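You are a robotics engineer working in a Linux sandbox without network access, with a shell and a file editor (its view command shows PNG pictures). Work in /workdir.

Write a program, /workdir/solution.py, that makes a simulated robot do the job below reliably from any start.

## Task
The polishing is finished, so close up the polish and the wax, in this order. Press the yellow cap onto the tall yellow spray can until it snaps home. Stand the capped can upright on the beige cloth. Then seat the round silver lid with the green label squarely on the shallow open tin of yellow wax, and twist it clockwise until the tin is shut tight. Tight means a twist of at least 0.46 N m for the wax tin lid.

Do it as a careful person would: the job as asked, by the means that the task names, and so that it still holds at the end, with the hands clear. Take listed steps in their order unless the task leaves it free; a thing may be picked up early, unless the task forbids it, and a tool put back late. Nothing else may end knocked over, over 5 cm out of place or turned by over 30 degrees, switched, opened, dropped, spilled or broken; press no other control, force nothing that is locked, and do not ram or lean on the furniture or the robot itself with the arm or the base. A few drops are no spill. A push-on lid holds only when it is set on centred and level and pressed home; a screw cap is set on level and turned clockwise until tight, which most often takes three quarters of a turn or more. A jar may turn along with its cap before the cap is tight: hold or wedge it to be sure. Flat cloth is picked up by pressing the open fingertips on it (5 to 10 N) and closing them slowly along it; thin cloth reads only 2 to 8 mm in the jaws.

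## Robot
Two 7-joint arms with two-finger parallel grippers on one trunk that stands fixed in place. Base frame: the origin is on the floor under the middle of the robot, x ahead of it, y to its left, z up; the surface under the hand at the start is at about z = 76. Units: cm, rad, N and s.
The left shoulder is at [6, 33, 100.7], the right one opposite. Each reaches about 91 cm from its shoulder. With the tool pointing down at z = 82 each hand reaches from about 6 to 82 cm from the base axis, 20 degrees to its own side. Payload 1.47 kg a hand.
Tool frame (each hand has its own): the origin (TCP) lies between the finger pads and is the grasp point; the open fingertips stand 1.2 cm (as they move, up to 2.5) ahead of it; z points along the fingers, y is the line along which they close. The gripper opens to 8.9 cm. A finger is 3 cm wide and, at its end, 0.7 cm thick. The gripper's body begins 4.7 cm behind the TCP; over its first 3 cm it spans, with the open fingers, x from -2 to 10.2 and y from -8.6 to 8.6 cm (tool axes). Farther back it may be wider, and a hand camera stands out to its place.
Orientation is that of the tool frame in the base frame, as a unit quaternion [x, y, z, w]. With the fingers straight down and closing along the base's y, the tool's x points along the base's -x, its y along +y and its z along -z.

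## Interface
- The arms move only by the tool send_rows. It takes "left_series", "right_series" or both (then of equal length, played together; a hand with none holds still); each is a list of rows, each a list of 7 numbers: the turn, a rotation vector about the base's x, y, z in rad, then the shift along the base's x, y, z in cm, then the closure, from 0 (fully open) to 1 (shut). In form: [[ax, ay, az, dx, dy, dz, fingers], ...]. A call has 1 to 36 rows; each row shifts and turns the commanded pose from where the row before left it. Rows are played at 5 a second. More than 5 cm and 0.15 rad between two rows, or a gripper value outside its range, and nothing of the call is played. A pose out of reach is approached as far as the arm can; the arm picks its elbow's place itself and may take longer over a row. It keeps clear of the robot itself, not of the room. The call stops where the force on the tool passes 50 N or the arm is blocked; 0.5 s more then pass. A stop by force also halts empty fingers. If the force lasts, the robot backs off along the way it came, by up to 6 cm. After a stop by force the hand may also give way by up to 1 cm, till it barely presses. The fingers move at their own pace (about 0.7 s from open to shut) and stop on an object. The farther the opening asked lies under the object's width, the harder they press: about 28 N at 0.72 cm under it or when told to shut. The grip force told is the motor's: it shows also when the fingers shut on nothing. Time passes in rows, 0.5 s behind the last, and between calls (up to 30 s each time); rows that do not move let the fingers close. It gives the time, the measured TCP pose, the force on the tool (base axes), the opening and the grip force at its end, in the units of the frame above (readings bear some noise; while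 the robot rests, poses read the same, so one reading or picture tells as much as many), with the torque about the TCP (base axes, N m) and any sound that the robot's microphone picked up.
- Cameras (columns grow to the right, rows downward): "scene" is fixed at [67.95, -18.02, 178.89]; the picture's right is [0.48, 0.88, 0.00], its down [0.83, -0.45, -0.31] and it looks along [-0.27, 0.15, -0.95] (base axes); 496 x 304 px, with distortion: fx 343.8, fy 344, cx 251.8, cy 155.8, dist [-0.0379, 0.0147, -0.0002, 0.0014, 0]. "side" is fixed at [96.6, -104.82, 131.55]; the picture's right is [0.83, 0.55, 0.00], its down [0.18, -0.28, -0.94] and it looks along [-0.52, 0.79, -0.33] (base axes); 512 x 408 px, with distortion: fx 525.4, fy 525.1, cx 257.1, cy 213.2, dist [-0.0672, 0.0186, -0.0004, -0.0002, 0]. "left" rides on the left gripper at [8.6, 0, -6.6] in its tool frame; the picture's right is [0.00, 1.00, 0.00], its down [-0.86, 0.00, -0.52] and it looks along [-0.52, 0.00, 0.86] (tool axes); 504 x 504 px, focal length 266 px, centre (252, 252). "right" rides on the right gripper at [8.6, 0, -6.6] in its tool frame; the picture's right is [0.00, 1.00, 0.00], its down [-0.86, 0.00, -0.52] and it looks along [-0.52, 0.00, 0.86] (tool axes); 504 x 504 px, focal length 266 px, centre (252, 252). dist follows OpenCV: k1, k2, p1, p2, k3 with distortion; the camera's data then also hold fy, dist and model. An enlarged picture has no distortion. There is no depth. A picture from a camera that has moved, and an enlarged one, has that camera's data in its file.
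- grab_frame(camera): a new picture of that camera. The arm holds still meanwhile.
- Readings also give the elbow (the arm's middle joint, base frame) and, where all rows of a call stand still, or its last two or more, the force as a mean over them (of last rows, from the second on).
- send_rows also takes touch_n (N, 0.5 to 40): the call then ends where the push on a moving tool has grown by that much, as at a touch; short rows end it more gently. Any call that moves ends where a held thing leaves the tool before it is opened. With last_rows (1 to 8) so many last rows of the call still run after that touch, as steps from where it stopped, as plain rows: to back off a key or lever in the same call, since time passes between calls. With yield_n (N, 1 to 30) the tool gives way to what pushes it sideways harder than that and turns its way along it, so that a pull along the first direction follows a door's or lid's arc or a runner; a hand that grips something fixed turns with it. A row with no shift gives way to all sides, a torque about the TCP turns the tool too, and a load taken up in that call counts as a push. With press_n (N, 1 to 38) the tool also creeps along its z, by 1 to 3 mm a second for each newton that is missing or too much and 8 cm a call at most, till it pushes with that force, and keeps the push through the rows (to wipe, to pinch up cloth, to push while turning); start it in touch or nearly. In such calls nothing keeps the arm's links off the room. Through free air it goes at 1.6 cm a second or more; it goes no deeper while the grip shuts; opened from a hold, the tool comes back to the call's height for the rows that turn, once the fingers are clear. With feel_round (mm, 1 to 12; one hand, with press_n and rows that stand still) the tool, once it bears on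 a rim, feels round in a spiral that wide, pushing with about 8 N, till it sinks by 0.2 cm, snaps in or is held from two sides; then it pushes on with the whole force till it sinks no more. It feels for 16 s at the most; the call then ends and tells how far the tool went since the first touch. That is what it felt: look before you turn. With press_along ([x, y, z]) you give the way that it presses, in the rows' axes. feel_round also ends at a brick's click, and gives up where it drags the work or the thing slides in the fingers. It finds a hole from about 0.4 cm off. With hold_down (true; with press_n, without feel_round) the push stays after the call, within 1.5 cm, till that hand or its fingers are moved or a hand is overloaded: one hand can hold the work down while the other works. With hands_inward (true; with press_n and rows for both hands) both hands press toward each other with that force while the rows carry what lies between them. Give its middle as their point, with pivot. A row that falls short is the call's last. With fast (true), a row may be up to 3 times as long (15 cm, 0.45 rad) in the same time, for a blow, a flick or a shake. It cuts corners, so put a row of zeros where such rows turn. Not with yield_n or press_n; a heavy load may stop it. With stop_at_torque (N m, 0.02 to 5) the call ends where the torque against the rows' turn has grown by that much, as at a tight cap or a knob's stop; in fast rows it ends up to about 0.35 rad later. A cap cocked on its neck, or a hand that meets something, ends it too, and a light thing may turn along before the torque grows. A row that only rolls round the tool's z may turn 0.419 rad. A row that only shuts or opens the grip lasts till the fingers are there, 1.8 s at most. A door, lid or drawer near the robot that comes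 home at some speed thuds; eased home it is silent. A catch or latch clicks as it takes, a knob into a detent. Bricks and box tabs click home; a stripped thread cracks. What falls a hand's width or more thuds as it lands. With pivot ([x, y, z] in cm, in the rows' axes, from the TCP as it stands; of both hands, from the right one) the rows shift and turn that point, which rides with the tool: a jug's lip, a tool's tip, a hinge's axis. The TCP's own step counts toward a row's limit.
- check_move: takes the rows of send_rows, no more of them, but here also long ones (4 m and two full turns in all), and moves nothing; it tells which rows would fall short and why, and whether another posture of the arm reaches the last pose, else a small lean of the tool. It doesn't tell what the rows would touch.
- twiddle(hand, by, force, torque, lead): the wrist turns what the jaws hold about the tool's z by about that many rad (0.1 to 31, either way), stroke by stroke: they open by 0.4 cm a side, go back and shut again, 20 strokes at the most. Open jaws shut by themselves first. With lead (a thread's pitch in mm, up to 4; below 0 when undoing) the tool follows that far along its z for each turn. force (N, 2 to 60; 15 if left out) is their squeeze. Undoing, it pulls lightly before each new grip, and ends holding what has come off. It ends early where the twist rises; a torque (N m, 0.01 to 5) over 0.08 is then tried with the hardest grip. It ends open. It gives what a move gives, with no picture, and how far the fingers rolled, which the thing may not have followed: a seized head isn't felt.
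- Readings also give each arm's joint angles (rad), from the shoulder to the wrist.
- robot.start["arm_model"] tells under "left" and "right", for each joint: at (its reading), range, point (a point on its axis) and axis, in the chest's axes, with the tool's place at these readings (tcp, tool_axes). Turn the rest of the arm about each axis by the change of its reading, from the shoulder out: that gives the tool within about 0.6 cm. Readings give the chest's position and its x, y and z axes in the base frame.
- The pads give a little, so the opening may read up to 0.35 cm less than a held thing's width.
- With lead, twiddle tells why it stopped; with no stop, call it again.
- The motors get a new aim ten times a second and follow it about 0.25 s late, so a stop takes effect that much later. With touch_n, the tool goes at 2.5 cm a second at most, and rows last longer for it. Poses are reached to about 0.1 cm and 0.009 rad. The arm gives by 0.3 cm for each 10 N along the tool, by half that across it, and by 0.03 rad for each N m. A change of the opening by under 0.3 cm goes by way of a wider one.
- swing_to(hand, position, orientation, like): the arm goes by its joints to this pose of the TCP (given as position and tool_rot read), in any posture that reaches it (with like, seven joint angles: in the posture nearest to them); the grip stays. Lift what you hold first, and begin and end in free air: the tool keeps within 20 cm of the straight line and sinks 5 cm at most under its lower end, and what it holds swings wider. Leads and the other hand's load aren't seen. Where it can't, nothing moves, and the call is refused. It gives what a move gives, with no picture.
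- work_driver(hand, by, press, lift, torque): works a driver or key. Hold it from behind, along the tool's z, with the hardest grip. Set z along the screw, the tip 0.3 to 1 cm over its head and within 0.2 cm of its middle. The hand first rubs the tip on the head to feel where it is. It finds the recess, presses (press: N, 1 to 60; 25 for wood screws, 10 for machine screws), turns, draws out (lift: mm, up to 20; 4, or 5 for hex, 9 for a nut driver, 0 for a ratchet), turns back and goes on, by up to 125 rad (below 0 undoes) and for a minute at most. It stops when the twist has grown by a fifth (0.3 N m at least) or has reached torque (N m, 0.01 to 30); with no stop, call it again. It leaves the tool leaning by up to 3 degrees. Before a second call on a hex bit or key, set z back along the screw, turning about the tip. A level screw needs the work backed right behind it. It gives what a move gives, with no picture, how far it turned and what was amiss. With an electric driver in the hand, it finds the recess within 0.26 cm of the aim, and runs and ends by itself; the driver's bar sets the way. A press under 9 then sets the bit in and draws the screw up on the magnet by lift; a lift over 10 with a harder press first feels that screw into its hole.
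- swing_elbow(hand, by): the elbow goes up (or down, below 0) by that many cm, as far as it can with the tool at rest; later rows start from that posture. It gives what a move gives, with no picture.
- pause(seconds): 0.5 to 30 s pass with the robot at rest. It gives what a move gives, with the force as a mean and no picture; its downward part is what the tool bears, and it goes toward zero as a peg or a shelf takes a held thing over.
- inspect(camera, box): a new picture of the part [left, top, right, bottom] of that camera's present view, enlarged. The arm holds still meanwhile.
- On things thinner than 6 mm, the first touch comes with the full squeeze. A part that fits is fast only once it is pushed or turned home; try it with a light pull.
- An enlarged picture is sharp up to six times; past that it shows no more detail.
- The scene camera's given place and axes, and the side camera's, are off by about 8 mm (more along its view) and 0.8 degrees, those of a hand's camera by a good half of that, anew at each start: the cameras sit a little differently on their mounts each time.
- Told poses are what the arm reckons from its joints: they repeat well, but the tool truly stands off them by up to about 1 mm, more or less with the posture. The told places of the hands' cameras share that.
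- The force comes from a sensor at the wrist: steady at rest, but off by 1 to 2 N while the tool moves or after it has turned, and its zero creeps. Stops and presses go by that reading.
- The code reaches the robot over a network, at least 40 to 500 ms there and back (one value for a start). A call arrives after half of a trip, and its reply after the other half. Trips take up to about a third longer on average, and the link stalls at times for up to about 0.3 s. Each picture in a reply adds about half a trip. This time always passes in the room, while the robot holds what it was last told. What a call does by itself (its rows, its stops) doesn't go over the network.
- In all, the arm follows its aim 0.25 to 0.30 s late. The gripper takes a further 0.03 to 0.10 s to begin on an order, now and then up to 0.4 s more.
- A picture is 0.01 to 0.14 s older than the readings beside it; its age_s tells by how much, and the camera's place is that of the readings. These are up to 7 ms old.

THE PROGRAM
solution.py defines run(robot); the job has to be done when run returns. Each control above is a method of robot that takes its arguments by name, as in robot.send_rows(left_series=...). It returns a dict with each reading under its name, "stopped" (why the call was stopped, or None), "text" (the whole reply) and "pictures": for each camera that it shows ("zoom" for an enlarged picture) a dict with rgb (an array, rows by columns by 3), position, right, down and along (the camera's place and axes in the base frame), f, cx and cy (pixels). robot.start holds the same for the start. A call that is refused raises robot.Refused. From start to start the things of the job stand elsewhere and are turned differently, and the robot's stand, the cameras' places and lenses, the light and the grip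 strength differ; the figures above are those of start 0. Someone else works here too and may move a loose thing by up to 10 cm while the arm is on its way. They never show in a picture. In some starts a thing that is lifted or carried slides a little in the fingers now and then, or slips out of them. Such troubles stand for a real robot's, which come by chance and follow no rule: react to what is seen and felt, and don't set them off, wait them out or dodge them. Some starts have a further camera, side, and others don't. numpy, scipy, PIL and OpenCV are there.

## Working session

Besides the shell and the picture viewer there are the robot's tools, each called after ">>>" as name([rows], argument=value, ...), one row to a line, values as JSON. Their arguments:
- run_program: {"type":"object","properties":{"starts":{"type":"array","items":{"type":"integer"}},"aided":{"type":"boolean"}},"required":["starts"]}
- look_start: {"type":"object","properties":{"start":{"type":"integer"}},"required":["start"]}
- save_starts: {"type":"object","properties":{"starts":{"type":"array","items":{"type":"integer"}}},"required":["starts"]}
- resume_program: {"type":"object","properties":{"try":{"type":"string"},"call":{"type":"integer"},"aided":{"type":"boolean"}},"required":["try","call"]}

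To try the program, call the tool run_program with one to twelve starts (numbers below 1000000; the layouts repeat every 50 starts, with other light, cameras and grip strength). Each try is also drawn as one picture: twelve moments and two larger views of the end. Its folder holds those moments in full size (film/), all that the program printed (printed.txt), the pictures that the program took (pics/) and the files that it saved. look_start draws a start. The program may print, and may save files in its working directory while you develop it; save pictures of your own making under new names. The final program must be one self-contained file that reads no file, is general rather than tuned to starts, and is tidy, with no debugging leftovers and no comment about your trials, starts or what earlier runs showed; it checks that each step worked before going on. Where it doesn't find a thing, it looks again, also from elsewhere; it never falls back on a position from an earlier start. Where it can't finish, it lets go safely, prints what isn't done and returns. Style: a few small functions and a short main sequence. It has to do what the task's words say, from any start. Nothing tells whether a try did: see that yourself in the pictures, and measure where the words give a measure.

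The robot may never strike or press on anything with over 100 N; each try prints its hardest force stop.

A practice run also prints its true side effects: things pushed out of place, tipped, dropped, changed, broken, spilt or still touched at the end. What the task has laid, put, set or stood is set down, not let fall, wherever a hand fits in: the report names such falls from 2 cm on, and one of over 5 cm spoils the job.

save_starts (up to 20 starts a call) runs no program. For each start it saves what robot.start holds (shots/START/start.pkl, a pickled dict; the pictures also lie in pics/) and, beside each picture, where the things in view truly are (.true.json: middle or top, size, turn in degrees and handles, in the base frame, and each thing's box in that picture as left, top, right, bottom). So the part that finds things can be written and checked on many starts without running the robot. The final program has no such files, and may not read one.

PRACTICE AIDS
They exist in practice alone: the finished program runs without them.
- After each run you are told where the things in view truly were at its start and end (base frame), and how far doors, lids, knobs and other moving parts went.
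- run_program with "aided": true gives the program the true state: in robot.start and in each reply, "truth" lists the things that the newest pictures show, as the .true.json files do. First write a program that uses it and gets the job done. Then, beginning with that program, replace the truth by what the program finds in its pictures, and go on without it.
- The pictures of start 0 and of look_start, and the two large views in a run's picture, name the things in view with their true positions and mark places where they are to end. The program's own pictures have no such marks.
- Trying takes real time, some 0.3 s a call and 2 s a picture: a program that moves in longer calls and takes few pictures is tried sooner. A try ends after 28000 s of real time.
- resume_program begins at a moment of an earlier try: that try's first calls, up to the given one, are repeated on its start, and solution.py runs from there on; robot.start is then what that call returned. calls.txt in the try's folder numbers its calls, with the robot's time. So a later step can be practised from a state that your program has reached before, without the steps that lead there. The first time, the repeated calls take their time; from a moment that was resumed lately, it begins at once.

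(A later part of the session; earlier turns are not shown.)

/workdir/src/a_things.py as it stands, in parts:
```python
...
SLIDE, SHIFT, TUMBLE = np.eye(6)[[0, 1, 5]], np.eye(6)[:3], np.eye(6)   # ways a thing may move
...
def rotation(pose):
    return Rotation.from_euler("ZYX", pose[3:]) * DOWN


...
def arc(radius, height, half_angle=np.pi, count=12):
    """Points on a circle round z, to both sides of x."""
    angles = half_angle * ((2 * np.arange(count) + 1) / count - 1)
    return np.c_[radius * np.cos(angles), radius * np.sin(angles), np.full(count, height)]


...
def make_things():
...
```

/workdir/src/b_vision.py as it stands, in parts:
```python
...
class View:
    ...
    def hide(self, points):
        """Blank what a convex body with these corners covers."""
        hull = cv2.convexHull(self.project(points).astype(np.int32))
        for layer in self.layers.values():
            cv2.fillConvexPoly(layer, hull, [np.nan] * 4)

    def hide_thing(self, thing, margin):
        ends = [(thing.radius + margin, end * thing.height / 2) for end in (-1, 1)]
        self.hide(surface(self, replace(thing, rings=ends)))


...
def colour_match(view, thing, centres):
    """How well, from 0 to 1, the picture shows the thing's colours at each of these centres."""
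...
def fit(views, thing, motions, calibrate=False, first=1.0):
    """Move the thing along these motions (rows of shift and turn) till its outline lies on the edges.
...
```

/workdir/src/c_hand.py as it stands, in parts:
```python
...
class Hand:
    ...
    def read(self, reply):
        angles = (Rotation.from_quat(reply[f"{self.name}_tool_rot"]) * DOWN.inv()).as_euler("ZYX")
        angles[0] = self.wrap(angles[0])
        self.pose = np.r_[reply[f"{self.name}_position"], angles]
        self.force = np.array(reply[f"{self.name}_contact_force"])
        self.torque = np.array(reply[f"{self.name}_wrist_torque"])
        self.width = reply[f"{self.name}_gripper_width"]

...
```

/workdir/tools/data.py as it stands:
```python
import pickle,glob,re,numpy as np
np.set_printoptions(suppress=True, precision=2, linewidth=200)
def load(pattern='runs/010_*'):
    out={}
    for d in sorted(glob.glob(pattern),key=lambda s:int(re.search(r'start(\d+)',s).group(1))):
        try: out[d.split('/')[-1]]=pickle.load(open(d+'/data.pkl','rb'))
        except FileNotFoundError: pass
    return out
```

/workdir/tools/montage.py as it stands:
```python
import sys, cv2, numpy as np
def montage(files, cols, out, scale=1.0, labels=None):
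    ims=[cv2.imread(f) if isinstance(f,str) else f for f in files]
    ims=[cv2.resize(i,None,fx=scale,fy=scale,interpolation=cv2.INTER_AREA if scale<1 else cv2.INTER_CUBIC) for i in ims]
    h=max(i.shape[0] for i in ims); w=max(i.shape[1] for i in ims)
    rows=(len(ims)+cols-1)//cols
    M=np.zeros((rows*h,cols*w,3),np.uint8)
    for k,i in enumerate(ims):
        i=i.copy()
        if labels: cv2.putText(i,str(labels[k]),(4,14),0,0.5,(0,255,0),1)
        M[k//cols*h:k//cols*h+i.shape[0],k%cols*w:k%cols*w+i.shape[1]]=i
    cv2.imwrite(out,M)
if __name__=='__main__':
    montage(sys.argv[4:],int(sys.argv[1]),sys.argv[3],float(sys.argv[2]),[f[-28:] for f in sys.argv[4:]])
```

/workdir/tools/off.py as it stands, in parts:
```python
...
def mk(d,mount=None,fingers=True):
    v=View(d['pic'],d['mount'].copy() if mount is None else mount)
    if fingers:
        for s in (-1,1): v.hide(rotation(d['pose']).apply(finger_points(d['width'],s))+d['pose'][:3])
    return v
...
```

```bash
cd /workdir && cat src/c_hand.py src/d_job.py
```

```text
# ---------------------------------------------------------------- moving

CAMERA = np.array([8.6, 0.0, -6.6])   # in the tool frame
CAMERA_AXES = np.array([[0, 1, 0], [-0.86, 0, -0.52], [-0.52, 0, 0.86]])
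OPEN = 8.9
GAP = 1.8                             # kept between what moves and what stands
CLEAR_Z = 102.5                       # the fingers pass over the standing can
SWING_Z = 106.5                       # they still do where a swing sinks


def finger_points(width, side):
    """Points on one finger at this opening, in the tool frame."""
    tip = 2.5 - 1.3 * (width / OPEN) ** 2
    section = ((0, tip), (0.9, tip), (1.1, -1.5), (1.8, -2.7), (2.6, -3.9), (4.2, -4.7), (0, -4.7))
    return np.array([(x, side * (width / 2 + y), z) for x in (-1.5, 0, 1.5) for y, z in section])


def hand_points(width):
    """Points on the fingers, the gripper's body, the camera and the wrist, in the tool frame."""
    body = product((-3, 3), np.linspace(-1, 1, 7) * (width / 2 + 4.2), (-5.5, -9))
    camera = product((5, 7.5, 10.2), (-2.5, 0, 2.5), (-6.3, -11))
    wrist = arcs(*[(4.5, z) for z in range(-28, -9, 4)])
    return np.vstack([finger_points(width, 1), finger_points(width, -1), *body, *camera, wrist])


def clearance(poses, width, things):
    """The least gap between the hand at any of these poses and the things."""
    shape = hand_points(width)
    points = np.vstack([rotation(pose).apply(shape) + pose[:3] for pose in poses])
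    return min((np.maximum(apart(points, thing.centre) - thing.radius, points[:, 2] - thing.top).min()
                for thing in things), default=np.inf)


def lift_to_clear(pose, width, things):
    """How much higher the hand has to be to pass over the things."""
    points = rotation(pose).apply(hand_points(width)) + pose[:3]
    return max(np.max(thing.top + GAP - points[:, 2], initial=0, where=apart(points, thing.centre) < thing.radius + GAP)
               for thing in things)


class Hand:
    """One arm with its gripper, its camera and what it holds."""

    def __init__(self, robot, name, sounds):
        self.robot, self.name, self.sounds = robot, name, sounds
        self.side = 1 if name == "left" else -1
        self.shoulder = np.array([6.0, 33.0 * self.side, 100.7])
        self.home = pose_at((33, 8 + 42 * self.side), 110, 0.7 * self.side)
        self.closure, self.held, self.grasp = 0.0, None, None
        self.mount, self.calibrated, self.camera_offsets = np.zeros(6), False, []
        self.read(robot.start)
        self.aim = self.pose.copy()

    def read(self, reply):
        angles = (Rotation.from_quat(reply[f"{self.name}_tool_rot"]) * DOWN.inv()).as_euler("ZYX")
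        angles[0] = self.wrap(angles[0])
        self.pose = np.r_[reply[f"{self.name}_position"], angles]
        self.force = np.array(reply[f"{self.name}_contact_force"])
        self.torque = np.array(reply[f"{self.name}_wrist_torque"])
        self.width = reply[f"{self.name}_gripper_width"]

    def listen(self, reply):
        heard = re.findall(r"\b(snap|pop)", "".join(re.findall("heard:.*", reply["text"])))
        self.sounds += heard
        if heard[-1:] == ["pop"]:
            raise Setback("the cap came off the can")
        return reply

    def wrap(self, yaw):
        """The same yaw within the turn that this wrist can make."""
        return self.side * ((self.side * yaw + 0.5) % (2 * np.pi) - 0.5)

    def within_reach(self, pose):
        """The pose, drawn in toward the shoulder if the wrist would lie too far out."""
        wrist = pose[:3] + rotation(pose).apply([0, 0, -21.2]) - self.shoulder
        excess = max(0.0, 1 - np.sqrt(69.5 ** 2 - wrist[2] ** 2) / np.hypot(*wrist[:2]))
        return np.r_[pose[:2] - excess * wrist[:2], pose[2:]]

    def series(self, poses):
        rows = [[*(rotation(b) * rotation(a).inv()).as_rotvec(), *(b - a)[:3], self.closure]
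                for a, b in zip([self.aim, *poses], poses)]
        return {f"{self.name}_series": np.array(rows).tolist()}

    def arrived(self, reply, goal):
        """Take in the reply to a move, and keep track of what is held."""
        self.read(reply)
        short = np.abs(self.pose - goal) > np.repeat([0.12, 0.012], 3)
        self.aim = np.array(self.pose if reply["stopped"] or short.any() else goal)
        thing = self.held
        if thing:
            offset, thing.axis = rotation(self.pose).apply(self.grasp)
            thing.centre = self.pose[:3] + offset
            if "left the tool" in (reply["stopped"] or "") or self.width < 2 * thing.radius - 0.9:
                self.held = None
        self.listen(reply)
        if thing and not self.held:
            raise Setback(f"the {thing.name} slipped out of the fingers")

    def send(self, poses, **options):
        """Play these poses; tells whether an awaited touch ended the move."""
        reply = self.robot.send_rows(**self.series(poses), **options)
        self.arrived(reply, poses[-1])
        if reply["stopped"] and not options:
            raise Setback(f"the {self.name} arm was stopped: {reply['stopped']}")
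        if "out of reach" in reply["text"] and np.abs(self.pose - poses[-1]).max() > 0.5:
            raise Setback(f"the {self.name} arm fell short")
        return bool(reply["stopped"])

    def move(self, goal, step=4.0, turn=0.14, **options):
        change = goal - self.aim
        count = int(max(np.linalg.norm(change[:3]) / step, np.abs(change[3:]).sum() / turn)) + 1
        path = np.linspace(self.aim, goal, count + 1)[1:]
        return any(self.send(path[first:first + 36], **options) for first in range(0, count, 36))

    def to_height(self, z, step=2.0, **options):
        return self.move(np.r_[self.aim[:2], z, self.aim[3:]], step, **options)

    def lower(self, z, touch_n):
        """Go down slowly; tells whether something was touched on the way."""
        return self.to_height(z, 0.3, touch_n=touch_n)

    def high_over(self, pose):
        return self.within_reach(np.r_[pose[:2], max(pose[2], SWING_Z), pose[3:]])

    def rise(self):
        if self.aim[2] < SWING_Z - 0.3:
            self.move(self.high_over(self.aim), 2.5)

    def swing(self, goal):
        """Go by the joints into the posture that has the elbow on top, or else straight."""
        x, y, _ = goal[:3] - self.shoulder
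        bearing = -self.side * np.arctan2(y, x)
        like = np.array([bearing + 0.15, 0, -0.15, 1.8, 0, 1.5, bearing + self.side * goal[3] - np.pi])
        try:
            self.arrived(self.robot.swing_to(hand=self.name, position=goal[:3].tolist(), like=like.tolist(),
                                             orientation=rotation(goal).as_quat().tolist()), goal)
        except self.robot.Refused:
            self.move(goal)

    def travel(self, goal):
        """Go to a pose, over the top of everything unless it is close by."""
        if apart(goal, self.aim) > 2 or np.abs(goal - self.aim)[3:].max() > 0.2:
            self.rise()
            self.swing(self.high_over(goal))
        if np.abs(goal - self.aim).max() > 0.3 and self.move(goal, 0.5, touch_n=8):
            raise Setback(f"the {self.name} hand met something on its way")

    def jaws(self, closure):
        self.closure, self.held = closure, None
        self.send([self.aim])

    def hold(self, thing):
        """Note how the thing sits between the fingers."""
        self.grasp = rotation(self.pose).inv().apply([thing.centre - self.pose[:3], thing.axis]) * [1, 0, 1]
        self.grasp[1] /= np.linalg.norm(self.grasp[1])
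        self.held = thing

    def view_of(self, reply, camera):
        """The picture without the gripper's body, and with the camera placed by the tool's told pose."""
        view = View(self.listen(reply)["pictures"][camera], self.mount)
        self.camera_offsets.append(view.origin - self.pose[:3] - rotation(self.pose).apply(CAMERA))
        view.origin = view.origin - np.mean(self.camera_offsets, axis=0)
        view.hide(rotation(self.pose).apply(list(product((0, 3.9), (-8, 8), (-8, -4.5)))) + self.pose[:3])
        return view

    def blank_fingers(self, view):
        for side in (-1, 1):
            view.hide(rotation(self.pose).apply(finger_points(self.width, side)) + self.pose[:3])
        return view

    def look(self):
        """A picture without the fingers and what they hold."""
        view = self.view_of(self.robot.grab_frame(camera=self.name), self.name)
        if self.held:
            self.check_grasp(view)
            view.hide_thing(self.held, 0.15)
        return self.blank_fingers(view)

    def look_closely(self, thing):
        """An enlarged picture of where the thing is expected."""
        size = np.hypot(thing.radius, thing.height / 2) if thing.lying else thing.radius
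        around = arcs((size + 2, thing.half_height + 1), (size + 2, -thing.half_height)) + thing.centre
        local = (rotation(self.pose).inv().apply(around - self.pose[:3]) - CAMERA) @ CAMERA_AXES.T
        pixels = np.clip(252 + 266 * local[:, :2] / local[:, 2:], 20, 484)
        box = [int(edge) for edge in (*pixels.min(0) - 8, *pixels.max(0) + 8)]
        return self.blank_fingers(self.view_of(self.robot.inspect(camera=self.name, box=box), "zoom"))

    def check_grasp(self, view):
        """See whether the held thing has slid or swung between the pads."""
        thing, tcp = self.held, self.pose[:3]
        x, y, z = rotation(self.pose).as_matrix().T
        if abs(thing.axis @ x) * thing.height > 13:   # a can held across reaches out of the picture
            return
        guesses = [replace(thing)]
        for angle, depth in product(np.linspace(-0.6, 0.6, 9), np.arange(min(thing.height + 1, 4))):
            offset, axis = Rotation.from_rotvec(angle * y).apply([thing.centre - tcp, thing.axis])
            centres = tcp + offset + depth * z + np.outer(np.linspace(-2.5, 2.5, 21), x)
            weights = colour_match(view, replace(thing, axis=axis), centres) ** 4 + 1e-9
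            guesses.append(replace(thing, axis=axis, centre=np.average(centres, 0, weights)))
        scores = [fit([view], guess, np.vstack([SHIFT, [0, 0, 0, *y]]), first=0.7)
                  * colour_match(view, guess, guess.centre[None])[0] ** 0.5 for guess in guesses]
        scores[0] = 1.2 * scores[0] + 0.05
        _, guess = best(zip(scores, guesses))
        slid, swung = np.linalg.norm(guess.centre - thing.centre), guess.axis @ thing.axis < np.cos(0.09)
        if swung or slid > 0.35 + 0.03 * thing.height:
            thing.centre, thing.axis = guess.centre, guess.axis
            self.hold(thing)
        if swung or slid > 1.0:
            raise Setback(f"the {thing.name} slid in the fingers")


# ---------------------------------------------------------------- finding, picking and placing

SURVEY = ((38, -25), (38, -8), (38, 10), (38, 26), (38, 44))
FURTHER_SURVEY = ((54, 40), (28, 32), (54, 18), (28, -2), (56, -8), (56, -32))
CIRCUIT = ((0.3, (-3, 0, 5)), (1.6, (2, 6, 0)), (3.1, (-4, 0, 0)), (4.4, (2, -6, 0)))   # yaw, tool point
CELLS = np.moveaxis(np.mgrid[23.0:78, -50:62], 0, -1)
CLUTTER_Z = BENCH + 5       # how high unknown things on the bench are taken to be
FLAT_Z = BENCH + 1.6        # likewise for flat things, which may have been shifted onto bare bench
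SAG = 2.5                   # further room over other things, in case a held thing slides down
SQUARE = np.pi / 2          # a yaw square to the bench, and so clear of the corners of the lid's stand
LEAN = 0.34                 # how far the hand can lean to its camera's side near the bench
PITCHES = (-LEAN, np.pi / 2 - LEAN)
YAWS = np.arange(2, 51) * np.pi / 30


class Bench:
    """The two hands and what they know of the things on the bench."""

    def __init__(self, robot):
        self.robot, self.sounds = robot, []
        self.known = np.zeros(CELLS.shape[:2], bool)   # bare bench, or under a thing of the job
        self.hands = self.right, self.left = [Hand(robot, name, self.sounds) for name in ("right", "left")]
        self.open_can, self.capped_can, self.cap, self.tin, self.lid, self.cloth = make_things()
        self.stand = Thing("lid's stand", 4.3, 0.0)

    @property
    def capped(self):
        return self.sounds[-1:] == ["snap"]

    def obstacles(self, *but):
        polish = [self.open_can, self.cap] if self.capped_can.centre is None else [self.capped_can]
        return [thing for thing in (*polish, self.tin, self.lid, self.stand)
                if thing.centre is not None and thing not in but]

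    def use(self, hand):
        """Get the other hand out of this one's way."""
        other = self.left if hand is self.right else self.right
        if apart(other.aim, other.home) > 1:
            other.travel(other.home)
        return hand

    def hand_for(self, point):
        return self.use(self.right if apart(point, self.right.shoulder) < 64 or point[1] < 10 else self.left)

    def tour(self, places):
        """Pictures from high over these places, taken as they are asked for."""
        for place in places:
            hand = self.hand_for(place)
            hand.travel(hand.within_reach(pose_at(place, 111, 0.2 * hand.side)))
            yield hand.look()

    def glance(self, things):
        """Note roughly where these things are; gives the pictures."""
        views = list(self.tour(SURVEY[::-1]))
        for thing in things:
            score, guess = best(pair for view in views for pair in sightings(view, thing))
            if score > SEEN:
                thing.centre, thing.axis = guess.centre, guess.axis
        return views

    def examine(self, thing, guess):
        """Look at a likely place from all sides; tells whether the thing is there, and notes how it rests."""
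        hand, views = self.hand_for(guess.centre), []
        for yaw, tool_point in CIRCUIT:
            go = hand.move if views else hand.travel
            go(hand.within_reach(pose_at(guess.centre, CLEAR_Z, yaw * hand.side, 0, tool_point)))
            views.append(hand.look_closely(guess))
        if not hand.calibrated:
            score, guess = rate(views, guess, thing.motions, calibrate=True, first=2.0)
            hand.calibrated = score > SEEN
            hand.mount *= hand.calibrated
        axes = (UP, -UP, *thing.fallen) if thing is self.cap else [guess.axis]
        score, guess = best(rate(views, guess.turned(axis), thing.motions) for axis in axes)
        loose_score, loose = rate(views, guess, TUMBLE)
        if loose_score > (1.4 if loose.axis @ guess.axis > np.cos(0.05) else 1.1) * score:
            score, guess = loose_score, loose
        if score > SEEN:
            thing.centre, thing.axis = guess.centre, guess.axis
        return score > SEEN

    def search(self, thing, places=()):
        """Look for the thing near where it was last seen, then from over these places."""
        last = [] if thing.centre is None else [thing.centre[:2] - (7, 0)]
        twin = {self.cap: self.open_can, self.open_can: self.cap}.get(thing)
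        for view in self.tour([*last, *places]):
            if twin and twin.centre is not None:
                view.hide_thing(twin, 0.3)
            for axes in ([UP], thing.fallen):
                score, guess = best(sightings(view, thing, axes))
                if score > 0.7 * SEEN and self.examine(thing, guess):
                    return True
        return False

    def find(self, thing):
        if not self.search(thing, SURVEY + FURTHER_SURVEY):
            if thing is self.capped_can:
                self.sounds.clear()   # the cap may have come off unheard
            raise Setback(f"the {thing.name} is nowhere to be seen")
        if thing is self.lid and thing.upright and thing.centre[2] > CLUTTER_Z:
            self.stand.height = thing.top - thing.height - BENCH
            self.stand.centre = np.r_[thing.centre[:2], BENCH + self.stand.height / 2]

    def spot(self, view, thing):
        """Bring the thing's place up to date from one picture; tells whether it is seen."""
        score, guess = rate([view], thing, thing.motions, first=0.6)
        if score < 1.5 * SEEN or not thing.rings:
            nearby = [(0.9 * rating, other) for rating, other in sightings(view, thing, [thing.axis])
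                      if apart(other.centre, thing.centre) < 14]
            score, guess = best([(score, guess), *nearby])
        if score > SEEN:
            trust = 1 if apart(guess.centre, thing.centre) > 0.35 else 0.35
            thing.centre, thing.axis = thing.centre + trust * (guess.centre - thing.centre), guess.axis
        return score > SEEN

    def handiness(self, hand, pose, thing):
        """Rates a pose for handling the thing: clear of the others, and with the wrist at ease."""
        others = [other for other in self.obstacles(thing) if apart(other.centre, pose) > 2]
        return min(clearance([pose], OPEN, others), 1.5) - 0.05 * abs(pose[3] - SQUARE * hand.side) - 0.2 * abs(pose[4])

    def grip_pose(self, hand, thing):
        """A grip that closes level, and from which the thing can be turned upright."""
        point = thing.centre + thing.axis * thing.grip * (thing.axis[2] > 0.7)
        heading = np.arctan2(thing.axis[1], thing.axis[0])
        yaws = hand.side * YAWS if abs(thing.axis[2]) > 0.993 else hand.wrap(heading + np.array([0, np.pi]))
        poses = [pose_at(point, max(point[2], BENCH + 1.55 + 1.5 * abs(pitch)), yaw, pitch)
                 for yaw, pitch in product(yaws, [0] if thing.upright else LEAN * np.arange(-1, 2.1, 0.5))]

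        def merit(pose):
            pitch = righting_pitch(rotation(pose).inv().apply(thing.axis))
            return self.handiness(hand, pose, thing) - 0.3 * abs(pitch) - abs(pitch - np.clip(pitch, *PITCHES))

        return max(poses, key=merit)

    def pick(self, hand, thing):
        self.use(hand).jaws(0)
        for _ in range(4):
            grip, before = self.grip_pose(hand, thing), thing.centre
            hand.travel(np.r_[grip[:2], thing.top + 3, grip[3:]])
            if not self.spot(hand.look(), thing):
                break
            if apart(before, thing.centre) < 0.6:
                hand.move(np.r_[grip[:2] + (thing.centre - before)[:2], thing.top + 2.2, grip[3:]])
                if hand.lower(grip[2], 4) and hand.pose[2] > grip[2] + 0.3:
                    raise Setback(f"the fingers met something on the way round the {thing.name}")
                hand.jaws(1)
                if abs(hand.width - 2 * thing.radius) > 0.5:
                    raise Setback(f"the fingers missed the {thing.name}")
                return hand.hold(thing)
        raise Setback(f"the {thing.name} is not where it was")

    def chart(self, views):
        """Note where the bench is bare, or will be once the things of the job are taken away."""
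        for view, thing in product(views, self.obstacles()):
            view.hide_thing(thing, 1.5)
        points = np.dstack([CELLS, np.full(CELLS.shape[:2], BENCH)])
        bare = np.array([view.sample("bare", view.project(points))[..., 0] for view in views])
        self.known = np.nansum(bare, axis=0) > 0.7 * np.isfinite(bare).sum(0)
        for thing in self.obstacles():
            self.known |= apart(CELLS, thing.centre) < thing.radius + 3

    def room(self):
        """For each cell, how far it is from the bench's edge and from unknown things."""
        return distance_transform_edt(np.pad(self.known, 1))[1:-1, 1:-1]

    def carrying_path(self, hand, goal):
        """Poses that take the held thing to a goal round other things, or just over them."""
        thing, offset, others = hand.held, hand.grasp[0], self.obstacles(hand.held)
        spare = self.room() - thing.radius
        ground = np.where(spare < 0.5, CLUTTER_Z, FLAT_Z)
        for other in others:
            under = apart(CELLS, other.centre) < other.radius + thing.radius + GAP
            ground[under] = np.maximum(ground[under], other.top + SAG)
        cost, end = ground - FLAT_Z + 10 * (spare < 0.5) + (spare < 2.5), goal[:3] + rotation(goal).apply(offset)
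        if ground[cell_of(end)] > FLAT_Z:   # what stands at the goal may have been shifted
            near = apart(CELLS, end) < 16
            cost[near], ground[near] = 0, np.maximum(ground[near], ground[cell_of(end)])
        way = cheapest_way(gaussian_filter(cost, 0.8), thing.centre, end)
        count = int(max(len(way) / 1.3, np.abs(goal - hand.aim)[3:].sum() / 0.1)) + 2
        way = resample(way, np.arange(len(way)), np.linspace(0, len(way) - 1, count))
        poses = np.array([pose_at(place, ground[cell_of(place)] + GAP + thing.height / 2, *angles, offset)
                          for place, angles in zip(way, np.linspace(hand.aim[3:5], goal[3:5], count))])
        poses[:, 2] += [lift_to_clear(pose, hand.width, others) for pose in poses]
        poses[-1, 2] = max(poses[-1, 2], goal[2])
        index = np.arange(count)
        poses[:, 2] = (poses[:, 2] - 2.0 * np.abs(index - index[:, None])).max(1)
        return poses

    def carry(self, hand, place, yaw, foot_z=BENCH):
        """Bring the held thing upright over a place, checking the grasp on the way; gives the view from there."""
        for _ in range(12):
            path = self.carrying_path(hand, placing_pose(hand, place, foot_z, yaw))
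            if abs(path[0, 2] - hand.aim[2]) > 0.5:
                hand.to_height(path[0, 2], 1.5)
            leg = np.array_split(path, len(path) // 22 + 1)[0]
            hand.send(leg)
            view = hand.look()
            if len(leg) == len(path):
                return view
        raise Setback(f"no way was found for the {hand.held.name}")

    def carry_over(self, hand, target, choose_yaw, foot_z):
        """Carry the held thing over a target, following the target if it has been moved; gives the yaw."""
        for _ in range(4):
            before, yaw = target.centre, choose_yaw()
            views = (self.carry(hand, before, hand.wrap(yaw + turn * hand.side), foot_z + turn)
                     for turn in (0, 1.6, 3.2))
            if not any(self.spot(view, target) for view in views):
                break
            if apart(before, target.centre) < 1.2 and abs(hand.aim[3] - yaw) < 0.1:
                return yaw
        raise Setback(f"the {target.name} is not where it was")

    def touch_down(self, hand, place, foot_z, touch_n):
        """Lower the held thing till it bears on something, which is expected at foot_z."""
        goal = placing_pose(hand, place, foot_z, hand.aim[3])
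        hand.move(np.r_[goal[:2], max(hand.aim[2], goal[2] + 1), goal[3:]], 0.5, 0.05)
        if not hand.lower(goal[2] - 1.8, touch_n):
            raise Setback(f"nothing was felt under the {hand.held.name}")
        if hand.pose[2] > goal[2] + 1.5:
            raise Setback(f"the {hand.held.name} met something too high up")

    def free_spot(self, hand):
        """A near patch of bare bench for the held thing that the right hand reaches too."""
        thing = hand.held
        gaps = [self.room(), *(apart(CELLS, other.centre) - other.radius - 1 for other in self.obstacles(thing))]
        spare = np.min(gaps, axis=0) - thing.radius
        good = (spare > 2) & (np.maximum(apart(CELLS, hand.shoulder), apart(CELLS, self.right.shoulder)) < 62.5)
        if not good.any():
            raise Setback(f"there is no free place for the {thing.name}")
        cost = apart(CELLS, thing.centre) - 4 * np.minimum(spare, 4 if thing.upright else 7)
        return CELLS[good][cost[good].argmin()]

    def put_down(self, hand):
        """Stand the held thing on a free patch of the bench."""
        can, cap = self.capped_can, self.cap
        if hand.held is can and not self.capped:   # the can has dropped out of its cap
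            cap.centre, cap.axis, can.centre = can.centre + can.axis * (can.height - cap.height) / 2, can.axis, None
            hand.hold(cap)
            self.glance([self.open_can])
        spot = self.free_spot(hand)
        yaw = max(hand.side * YAWS, key=lambda yaw: self.handiness(hand, placing_pose(hand, spot, BENCH, yaw), hand.held))
        self.carry(hand, spot, yaw)
        self.touch_down(hand, spot, BENCH, 5)
        hand.jaws(0)
        hand.rise()

    def make_ready(self, thing):
        """Find the thing, and see that it stands upright within reach of the right hand."""
        for _ in range(4):
            self.find(thing)
            hand = self.hand_for(thing.centre)
            if hand is self.right and thing.upright:
                return
            self.pick(hand, thing)
            self.put_down(hand)
        raise Setback(f"the {thing.name} could not be stood up")


def cell_of(point):
    return np.unravel_index(apart(CELLS, point).argmin(), CELLS.shape[:2])


def cheapest_way(cost, start, goal):
    """A smooth line of places from start to goal, short and over cells that cost little."""
    steps = np.array([[1.4, 1, 1.4], [1, 99, 1], [1.4, 1, 1.4]])
    cost = cost + 0.03 * (apart(CELLS, start) + apart(CELLS, goal) - apart(start, goal))
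    total = np.full(cost.shape, 1e6)
    total[cell_of(goal)] = 0
    for _ in range(sum(cost.shape)):
        total = np.minimum(total, grey_erosion(total, structure=-steps) + cost)
    cells, padded = [cell_of(start)], np.pad(total, 1, constant_values=1e7)
    while total[cells[-1]] > 0:
        i, j = cells[-1]
        di, dj = np.unravel_index((padded[i:i + 3, j:j + 3] + steps).argmin(), (3, 3))
        cells.append((i + di - 1, j + dj - 1))
    way = gaussian_filter1d([CELLS[cell] for cell in cells], 1.5, axis=0, mode="nearest")
    return np.vstack([start[:2], way[1:-1], goal[:2]])


def righting_pitch(axis):
    """The pitch that stands a thing upright whose axis, in the tool frame, is this."""
    return (np.arctan2(axis[0], -axis[2]) + 2.4) % (2 * np.pi) - 2.4


def placing_pose(hand, place, foot_z, yaw):
    """The pose that has the held thing over a place, as near upright as the hand may lean."""
    offset, axis = hand.grasp
    pitch = np.clip(righting_pitch(axis), *PITCHES)
    placed = replace(hand.held, axis=rotation(pose_at(place, 0, yaw, pitch)).apply(axis))
    return pose_at(place, foot_z + placed.half_height, yaw, pitch, offset)
```

```bash
cd /workdir && cat src/e_steps.py src/z_dev.py; cat tools/under.py; cat tools/build.sh tools/s.sh
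```

```text
# ---------------------------------------------------------------- the steps

CAP_SEAT = BENCH + 16.4   # height of the cap's rim when it is home
LID_SEAT = BENCH + 1.75   # height of the lid's rim where its thread begins
FINGERTIP = (1.4, 0, 2.5)  # the edge of the shut fingers that is lowest when they lean
TIGHT = 0.64              # N m; the 0.46 asked for, with the drag of pressing and the wrists' error
STROKE = 0.7              # rad


def survey(bench):
    """Look the bench over, and calibrate the right camera on the tin."""
    views = bench.glance([bench.tin, bench.lid, bench.cap, bench.open_can])
    bench.find(bench.tin)
    bench.find(bench.lid)
    bench.chart(views)


def set_cap_on(bench):
    hand, can, cap = bench.right, bench.open_can, bench.cap
    bench.make_ready(can)
    bench.make_ready(cap)
    bench.pick(hand, cap)
    bench.carry_over(hand, can, lambda: -SQUARE, can.top + GAP + SAG)
    bench.touch_down(hand, can.centre, CAP_SEAT, 4)
    hand.jaws(0)
    bench.capped_can.centre = np.r_[can.centre[:2], BENCH + bench.capped_can.height / 2]


def press_cap_home(bench):
    hand, can = bench.right, bench.capped_can
    hand.travel(pose_at(can.centre, CLEAR_Z, -SQUARE))
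    if not bench.spot(hand.look(), can):
        raise Setback("the cap is not on the can")
    hand.travel(pose_at(can.centre, can.top + 2, -SQUARE, -0.05, FINGERTIP))
    hand.jaws(1)
    if hand.lower(can.top + 1.5, 3):
        hand.send([hand.aim] * 18, press_n=27)
    hand.to_height(CLEAR_Z, 0.2)
    if not bench.capped:
        raise Setback("the cap did not snap home")


def cap_the_can(bench):
    bench.cloth.centre = None   # the can is stood on the cloth after this, wherever it is now
    if bench.capped_can.centre is None or not bench.search(bench.capped_can):
        bench.capped_can.centre = None
        set_cap_on(bench)
    press_cap_home(bench)


def find_cloth(bench):
    cloth, hand = bench.cloth, bench.right
    last = [] if cloth.centre is None else [cloth.centre]
    for view in bench.tour([*last, *FURTHER_SURVEY[::-1], *SURVEY]):
        score, guess = best(pair for pair in sightings(view, cloth) if apart(pair[1].centre, hand.shoulder) < 75)
        if score > 0.8:
            cloth.centre = guess.centre
            return
    raise Setback("the cloth is nowhere to be seen")


def is_on_cloth(bench):
    can, cloth = bench.capped_can, bench.cloth
    return bench.capped and can.upright and cloth.centre is not None and apart(can.centre, cloth.centre) < 3


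def stand_can_on_cloth(bench):
    hand, can, cloth = bench.right, bench.capped_can, bench.cloth
    if not bench.capped:
        cap_the_can(bench)
    bench.make_ready(can)
    if not is_on_cloth(bench):
        find_cloth(bench)
        bench.pick(hand, can)
        bench.carry_over(hand, cloth, lambda: -SQUARE, CLUTTER_Z)
        bench.touch_down(hand, cloth.centre, BENCH + 0.3, 8)
        hand.jaws(0)
        bench.find(can)
    if not is_on_cloth(bench):
        raise Setback("the can does not stand capped on the cloth")


def is_seated(lid):
    return lid.axis[2] > np.cos(0.07) and abs(lid.centre[2] - lid.height / 2 - LID_SEAT + 0.15) < 0.35


def room_to_turn(bench, yaw):
    """The yaws, clockwise from this one, through which the open hand can turn over the tin."""
    others = bench.obstacles(bench.lid, bench.tin)
    return list(takewhile(lambda turned: clearance([pose_at(bench.tin.centre, LID_SEAT + 0.6, turned)], OPEN, others) > 0,
                          yaw - np.arange(0, 2.35, 0.1)))


def seat_the_lid(bench):
    """Set the lid on the tin and run it down its thread as far as the fingers have room."""
    hand, lid, tin = bench.right, bench.lid, bench.tin
    bench.make_ready(lid)
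    if not is_seated(lid):
        if apart(lid.centre, tin.centre) > lid.radius:
            bench.find(tin)
        bench.pick(hand, lid)
        yaw = bench.carry_over(hand, tin, lambda: max(-YAWS[:32], key=lambda yaw: len(room_to_turn(bench, yaw))),
                               tin.top + 7)
        bench.touch_down(hand, tin.centre, LID_SEAT, 3)
        hand.send([hand.aim] * 6, press_n=7)
        rim = lid.centre[2] - lid.height / 2
        hand.send([hand.aim, *(placing_pose(hand, lid.centre, rim, turned) for turned in room_to_turn(bench, yaw))],
                  press_n=7)
        hand.jaws(0)
        bench.find(lid)
    if not is_seated(lid):
        raise Setback("the lid does not sit squarely on the tin")
    tin.centre = np.r_[lid.centre[:2], tin.centre[2]]


def fingertip_pose(hand, centre, angle, z, radius=3.7):
    """The shut fingers, leaning outward, with their tip on the lid's top on this hand's side."""
    place = centre[:2] + hand.side * radius * np.array([-np.sin(angle), np.cos(angle)])
    return pose_at(place, z, hand.side * 1.5 * np.pi + angle, -LEAN, FINGERTIP)


def move_fingertips(bench, path, **options):
    """Move both hands through (angle, z, radius) round the lid; gives the twist that they feel about it."""
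    centre = bench.lid.centre
    poses = {hand: [fingertip_pose(hand, centre, *point) for point in path] for hand in bench.hands}
    reply = bench.robot.send_rows(**bench.right.series(poses[bench.right]), **bench.left.series(poses[bench.left]),
                                  **options)
    for hand in bench.hands:
        hand.arrived(reply, poses[hand][-1])
    if reply["stopped"] or "out of reach" in reply["text"]:
        raise Setback("the hands were held up at the lid")
    return sum(np.cross(hand.pose[:3] - centre, hand.force)[2] / 100 + hand.torque[2] for hand in bench.hands)


def twist_once(bench, start):
    """Press on the lid, which pins the tin to the bench, and turn it clockwise; gives the most twist felt."""
    z, press = bench.lid.top + 0.5, dict(press_n=36, press_along=[0, 0, -1])
    move_fingertips(bench, np.linspace((start, z + 5), (start, z), 6))
    zero = move_fingertips(bench, [(start, z)] * 3)
    move_fingertips(bench, [(start, z)] * 10, **press)
    twist = zero
    for angle in np.linspace(start - 0.1, start - STROKE, 7):
        twist = max(twist, move_fingertips(bench, [(angle + 0.05, z)] + [(angle, z)] * 3, **press))
        if twist - zero > TIGHT + 0.08:
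            break
    zero = max(zero, move_fingertips(bench, [*np.linspace((angle, z), (angle, z + 2), 6), *[(angle, z + 2)] * 3]))
    move_fingertips(bench, np.linspace((angle, z + 2.5, 3.7), (start, z + 6, 6), 8))
    return twist - zero


def tighten_the_lid(bench):
    lid = bench.lid

    def room(start):
        poses = [fingertip_pose(hand, lid.centre, start - turn, lid.top)
                 for hand in bench.hands for turn in np.linspace(0, STROKE, 5)]
        return min(clearance(poses, 0, bench.obstacles(lid, bench.tin)), 1.0) - 0.2 * abs(start - STROKE / 2)

    seat_the_lid(bench)
    start = max(np.linspace(-0.05, 0.75, 9), key=room)
    for hand in bench.hands:
        hand.jaws(1)
        hand.travel(fingertip_pose(hand, lid.centre, start, CLEAR_Z - 3, 9))
    move_fingertips(bench, np.linspace((start, CLEAR_Z - 3, 6), (start, lid.top + 6.5, 6), 8))
    for _ in range(10):
        before = lid.centre
        if not bench.spot(bench.right.look(), lid) or apart(before, lid.centre) > 1.5:
            raise Setback("the tin is not where it was")
        lid.centre[2] = before[2]
        if twist_once(bench, start) > TIGHT:
            move_fingertips(bench, np.linspace((start, lid.top + 7, 6), (start, CLEAR_Z - 3, 7), 8))
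            return
    raise Setback("the lid does not get tight")


def let_go(bench):
    """Put down what is held, and take the hands up and clear."""
    for hand in bench.hands * 4:
        with suppress(Setback, bench.robot.Refused):
            if hand.held:
                bench.put_down(hand)
    for hand in bench.hands:
        with suppress(Setback, bench.robot.Refused):
            if hand.held:
                hand.lower(BENCH, 5)
        with suppress(Setback, bench.robot.Refused):
            if hand.width > 0.5:
                hand.jaws(0)
            hand.rise()
    for hand in bench.hands:
        with suppress(Setback, bench.robot.Refused):
            hand.travel(hand.home)
            hand.jaws(0)


def attempt(step, bench):
    """Do a step, beginning it anew after each setback; tells whether it got done."""
    for _ in range(8):
        try:
            step(bench)
            return True
        except (Setback, bench.robot.Refused) as setback:
            print(f"Setback: {setback}")
            let_go(bench)
    return False


def run(robot):
    bench = Bench(robot)
    steps = [survey, cap_the_can, stand_can_on_cloth, tighten_the_lid, stand_can_on_cloth]
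    while steps and attempt(steps[0], bench):
        steps.pop(0)
    let_go(bench)
    print("Not done: " + ", ".join(step.__name__.replace("_", " ") for step in steps) if steps else "Done.")


# ======================= development harness
import pickle, traceback, functools
np.set_printoptions(suppress=True, precision=2, linewidth=200)
NAMES = {'spray can': 'furniture polish can', 'capped can': 'furniture polish can', 'yellow cap': 'lid', 'wax tin': 'wax tin', 'tin lid': 'wax tin lid', 'cloth': 'polishing cloth'}
TRUTH, DATA = {}, []
class Spy:
    def __init__(s, robot): s.r, s.start, s.Refused, s.t = robot, robot.start, robot.Refused, 0
    def __getattr__(s, name):
        def call(**kw):
            rep = getattr(s.r, name)(**kw)
            TRUTH.update({o['name']: o for o in rep.get('truth') or []})
            if name in ('send_rows', 'swing_to', 'pause', 'swing_elbow'):
                extra = [l[:170].split('; the commanded')[0] for l in rep['text'].split('\n') if not l.startswith(('left_', 'right_', 'chest', 'time_s', 'left joints', 'right joints', 'stops so far'))]
                for n in ('right', 'left'):
                    if n + '_series' in kw or kw.get('hand') == n:
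                        a = (Rotation.from_quat(rep[n + '_tool_rot']) * DOWN.inv()).as_euler('ZYX')
                        print('  ', n[0], rep['time_s'], np.r_[rep[n + '_position'], a], 'f', np.array(rep[n + '_contact_force']), 't', np.array(rep[n + '_wrist_torque']), 'w', rep[n + '_gripper_width'], rep[n + '_grasp_force'],
                              *[f'{k}={v}' for k, v in kw.items() if k.endswith(('_n', 'round'))], 'q', np.array(rep[n + '_joint angles']), *extra)
            return rep
        return call
def describe(t):
    if t is None or t.centre is None: return 'none'
    o = TRUTH.get(NAMES.get(t.name)); s = f"{t.name} {t.centre} tilt {np.degrees(np.arccos(np.clip(t.axis[2], -1, 1))):.1f}"
    if t.axis[2] < 0.99: s += f' {t.axis}'
    return s + (f" ERR {t.centre - o['centre']} true tilt {o.get('tilt')}" if o else '')
def traced(owner, name, show):
    f = owner[name] if isinstance(owner, dict) else getattr(owner, name)
    @functools.wraps(f)
    def g(*a, **k):
        try: r = f(*a, **k)
        except Setback:
            if name == 'check_grasp': print('#', name, show(None, *a))
            raise
        print('#', name, show(r, *a)); return r
    if isinstance(owner, dict): owner[name] = g
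    else: setattr(owner, name, g)
LAST = [0]
_best = best
def best(rated):
    r = _best(rated); LAST[0] = round(float(r[0]), 2); return r
_rate = rate
def rate(*a, **k):
    r = _rate(*a, **k); LAST[1:] = [round(float(r[0]), 2)]; return r
_view_of = Hand.view_of
def view_of(self, reply, camera):
    v = _view_of(self, reply, camera); picture = reply['pictures'][camera]
    if 'heard' in reply['text']: print('# PICTURE', re.findall('heard:.*', reply['text']))
    DATA.append(dict(tag=traceback.extract_stack()[-3].name, hand=self.name, pic=dict(picture, position=v.origin), pose=self.pose.copy(), width=self.width, mount=self.mount, truth=dict(TRUTH), held=self.held and (self.held.name, self.held.centre, self.held.axis)))
    return v
Hand.view_of = view_of
traced(Bench, 'examine', lambda r, b, t, g, *a: f'p{len(DATA) - 1} {r} {LAST} {describe(t if r else g)}')
traced(Bench, 'spot', lambda r, b, v, t: f'p{len(DATA) - 1} {r} {LAST} {describe(t)}')
traced(Bench, 'free_spot', lambda r, *a: r)
traced(Hand, 'check_grasp', lambda r, h, v: f'p{len(DATA) - 1} {LAST[0]} {h.grasp.ravel()[[0, 2, 3]]} {describe(h.held)}')
traced(globals(), 'move_fingertips', lambda r, *a: f"{r:.2f} " + (f"tin {TRUTH['wax tin']['yaw']} lid {TRUTH['wax tin lid']['yaw']}" if TRUTH else ''))
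traced(globals(), 'twist_once', lambda r, *a: f'{r:.2f}')
traced(globals(), 'find_cloth', lambda r, b: f'p{len(DATA) - 1} {LAST} {describe(b.cloth)}')
traced(globals(), 'survey', lambda r, b: f'{describe(b.cap)}; {describe(b.open_can)} mount {b.right.mount}')
_run = run
def run(robot):
    try: (globals().get('experiment') or _run)(Spy(robot))
    except Exception: print('# CRASH', traceback.format_exc())
    pickle.dump(DATA, open('data.pkl', 'wb'))
    print(' ' * 3000)
exec(open('tools/off.py').read())
np.set_printoptions(suppress=True,precision=2,linewidth=200)
import os
if not os.path.exists('view/under.pkl') or 'new' in sys.argv:
    out=[]
    for r in sorted(glob.glob('runs/01[5-9]_*')+glob.glob('runs/02*')):
        try: D=pickle.load(open(r+'/data.pkl','rb'))
        except Exception: continue
        k=[(r[5:8]+'s'+r.split('start')[1]+f'p{i}',d) for i,d in enumerate(D) if d.get('held') and d['held'][0]=='yellow cap' and d['truth'] and apart(d['truth']['furniture polish can']['centre'],d['pose'])<1]
        out+=k[:4]
    pickle.dump(out,open('view/under.pkl','wb'))
C=pickle.load(open('view/under.pkl','rb'))
can,_,cap,*_=make_things(); ims=[]; res=[]
for id,d in C:
    v=mk(d); v.hide(rotation(d['pose']).apply(list(product((0, 3.9), (-8, 8), (-8, -4.5)))) + d['pose'][:3]); v.hide_thing(replace(cap,centre=d['held'][1],axis=d['held'][2]),0.15)
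    t=replace(can,centre=np.r_[d['truth']['furniture polish can']['centre'][:2],85.75])
    g=replace(t); e=fit([v],g,SLIDE,first=0.6)
    ps=np.array([colour_match(v,replace(g,patches=(p,),standing=()),g.centre[None])[0] for p in can.patches+can.standing])
    res.append((e*ps.prod(),id,round(d['pose'][2],1),round(e,2),ps,(g.centre-t.centre)[:2]))
    if id in sys.argv: ims.append(draw(d,v,g,400,crop=False))
res.sort(key=lambda r:r[0])
for r in res[:14]+res[-2:]: print(round(r[0],2),*r[1:])
print(len(res),np.median([r[0] for r in res]), np.std([r[-1] for r in res],axis=0))
if ims: cv2.imwrite('view/a.png',np.hstack(ims))
#!/bin/bash
# build.sh final | dev [extra files]
cd /workdir; m=$1; shift
if [ $m = final ]; then cat src/[a-e]_*.py > solution.py; else cat src/[a-e]_*.py src/z_dev.py "$@" > solution.py; fi
python3 -c "import solution" && wc -l solution.py
#!/bin/bash
# s.sh RUNNUMBER: one line a start
for d in runs/$1_start*; do echo -n "${d#runs/}: "; grep -E '^# (twist_once|CRASH)|^Setback|^Done|^Not done|heard: (pop|crack|thud)' $d/printed.txt | sed -e 's/.*heard:/heard/' -e 's/# twist_once //' -e 's/Setback: the /!/' | uniq -c | sed -e 's/^ *1 //' -e 's/^ *//' | tr '\n' ';' | cut -c1-${2:-400}; echo; done | grep -v '^$'
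```

```bash
cd /workdir && cat tools/off.py; python3 tools/under.py new; du -sh runs; df -h . | tail -1; nproc
```

```text
import sys,time; sys.path.insert(0,'tools')
from data import *
from montage import montage
exec(''.join(open(f).read() for f in sorted(glob.glob('src/[a-e]_*.py'))))
class Fake:
    Refused=KeyError
    start=pickle.load(open('shots/0/start.pkl','rb'))
def mk(d,mount=None,fingers=True):
    v=View(d['pic'],d['mount'].copy() if mount is None else mount)
    if fingers:
        for s in (-1,1): v.hide(rotation(d['pose']).apply(finger_points(d['width'],s))+d['pose'][:3])
    return v
def draw(d,v,t=None,size=440,crop=True):
    im=cv2.resize(d['pic']['rgb'][...,::-1].copy(),None,fx=3,fy=3,interpolation=cv2.INTER_CUBIC)
    im=(255*(im/255.)**0.8).astype(np.uint8)
    hid=cv2.resize(np.isnan(v.layers['yellow']).astype(np.uint8),None,fx=3,fy=3,interpolation=0)>0; im[hid,0]=120
    if t is not None:
        P,_=outline(v,t); uv=v.project(P); _,px,_,_=match_edges(v,t,0.2)
        lo=np.maximum((uv.min(0)*3-60).astype(int),0); hi=(uv.max(0)*3+60).astype(int)
        if not crop: lo=np.array([0,0]); hi=np.array(im.shape[1::-1])
        r=max(1,int((hi-lo).max()/size*1.6))
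        for p in uv: cv2.circle(im,tuple(int(round(3*x+1)) for x in p),r,(0,0,255),-1)
        for p in px: cv2.circle(im,tuple(int(round(3*x+1)) for x in p),r,(255,255,0),-1)
        im=im[lo[1]:hi[1],lo[0]:hi[0]]
    k=size/max(im.shape); return cv2.resize(im,None,fx=k,fy=k,interpolation=cv2.INTER_AREA)
0.11 015s7p73 101.8 0.41 [0.96 0.28 1.   1.  ] [0.17 0.08]
0.15 022s33p28 102.2 0.57 [0.65 0.41 1.   1.  ] [0.3  0.12]
0.16 022s34p35 102.5 0.57 [0.57 0.49 1.   1.  ] [ 0.02 -0.04]
0.18 022s33p30 102.2 0.57 [0.61 0.5  1.   1.  ] [0.22 0.19]
0.2 022s30p34 102.5 0.69 [0.62 0.47 1.   1.  ] [0.12 0.01]
0.22 015s7p86 100.1 0.42 [1.   0.52 1.   1.  ] [0.04 0.08]
0.23 016s0p41 100.2 0.67 [0.75 0.46 1.   1.  ] [-0.01 -0.1 ]
0.23 015s7p72 100.3 0.45 [1.   0.51 1.   1.  ] [0.12 0.13]
0.24 022s21p34 102.5 0.68 [0.71 0.49 1.   1.  ] [-0.09  0.12]
0.24 022s36p27 102.5 0.58 [0.64 0.66 1.   1.  ] [0.06 0.02]
0.25 015s1p34 100.1 0.63 [0.63 0.63 1.   1.  ] [-0.   -0.14]
0.28 019s16p34 100.2 0.61 [0.63 0.72 1.   1.  ] [0.07 0.06]
0.28 019s12p34 100.2 0.7 [0.54 0.75 1.   1.  ] [-0.14 -0.05]
0.3 021s25p27 100.3 0.71 [0.7  0.61 1.   1.  ] [0.08 0.07]
0.46 015s9p34 100.2 0.77 [0.84 0.72 1.   1.  ] [ 0.04 -0.05]
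0.47 018s13p69 100.2 0.8 [0.83 0.71 1.   1.  ] [-0.01 -0.06]
52 0.3565118463324085 [0.09 0.08]
7.8G	runs
/dev/vda        252G  9.5G   72G  12% /
2
```

```bash
cd /workdir && cat > /tmp/h.py <<'E'
exec(open('tools/off.py').read())
np.set_printoptions(suppress=True,precision=2,linewidth=220)
C=pickle.load(open('view/under.pkl','rb'))
can,_,cap,*_=make_things(); Y=[];L=[]
hs=np.r_[np.arange(6.6,3.5,-0.3),np.arange(3,-10,-1.)]
for id,d in C:
    v=mk(d); v.hide(rotation(d['pose']).apply(list(product((0, 3.9), (-8, 8), (-8, -4.5)))) + d['pose'][:3]); v.hide_thing(replace(cap,centre=d['held'][1],axis=d['held'][2]),0.15)
    g=replace(can,centre=np.r_[d['truth']['furniture polish can']['centre'][:2],85.75]); e=fit([v],g,SLIDE,first=0.6)
    f=lambda c:[colour_match(v,replace(g,patches=((c,arc(2.85,h,0.9),True),),standing=()),g.centre[None])[0] for h in hs]
    Y.append(f('yellow'));L.append(f('label'))
print(hs);
for A in (Y,L):
    print(np.mean(A,0));print(np.percentile(A,10,axis=0));print(np.min(A,0))
E
python3 /tmp/h.py
```

```text
[ 6.6  6.3  6.   5.7  5.4  5.1  4.8  4.5  4.2  3.9  3.6  3.   2.   1.   0.  -1.  -2.  -3.  -4.  -5.  -6.  -7.  -8.  -9. ]
[0.16 0.61 0.83 0.81 0.7  0.47 0.34 0.3  0.23 0.14 0.13 0.28 0.31 0.14 0.24 0.29 0.15 0.07 0.11 0.15 0.19 0.23 0.21 0.03]
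[0.04 0.43 0.64 0.64 0.52 0.2  0.08 0.08 0.03 0.   0.01 0.   0.01 0.   0.   0.   0.   0.   0.   0.   0.   0.   0.   0.  ]
[0.   0.1  0.44 0.14 0.   0.   0.   0.   0.   0.   0.   0.   0.   0.   0.   0.   0.   0.   0.   0.   0.   0.   0.   0.  ]
[0.51 0.89 0.98 0.99 0.97 0.91 0.89 0.84 0.8  0.8  0.82 0.88 0.92 0.84 0.87 0.89 0.83 0.76 0.76 0.7  0.6  0.6  0.42 0.11]
[0.34 0.7  0.98 0.95 0.89 0.67 0.62 0.58 0.6  0.58 0.56 0.67 0.76 0.54 0.66 0.73 0.64 0.51 0.54 0.49 0.34 0.37 0.13 0.  ]
[0.26 0.28 0.64 0.9  0.78 0.53 0.5  0.49 0.46 0.43 0.42 0.53 0.67 0.42 0.42 0.58 0.5  0.46 0.45 0.45 0.33 0.29 0.02 0.  ]
```

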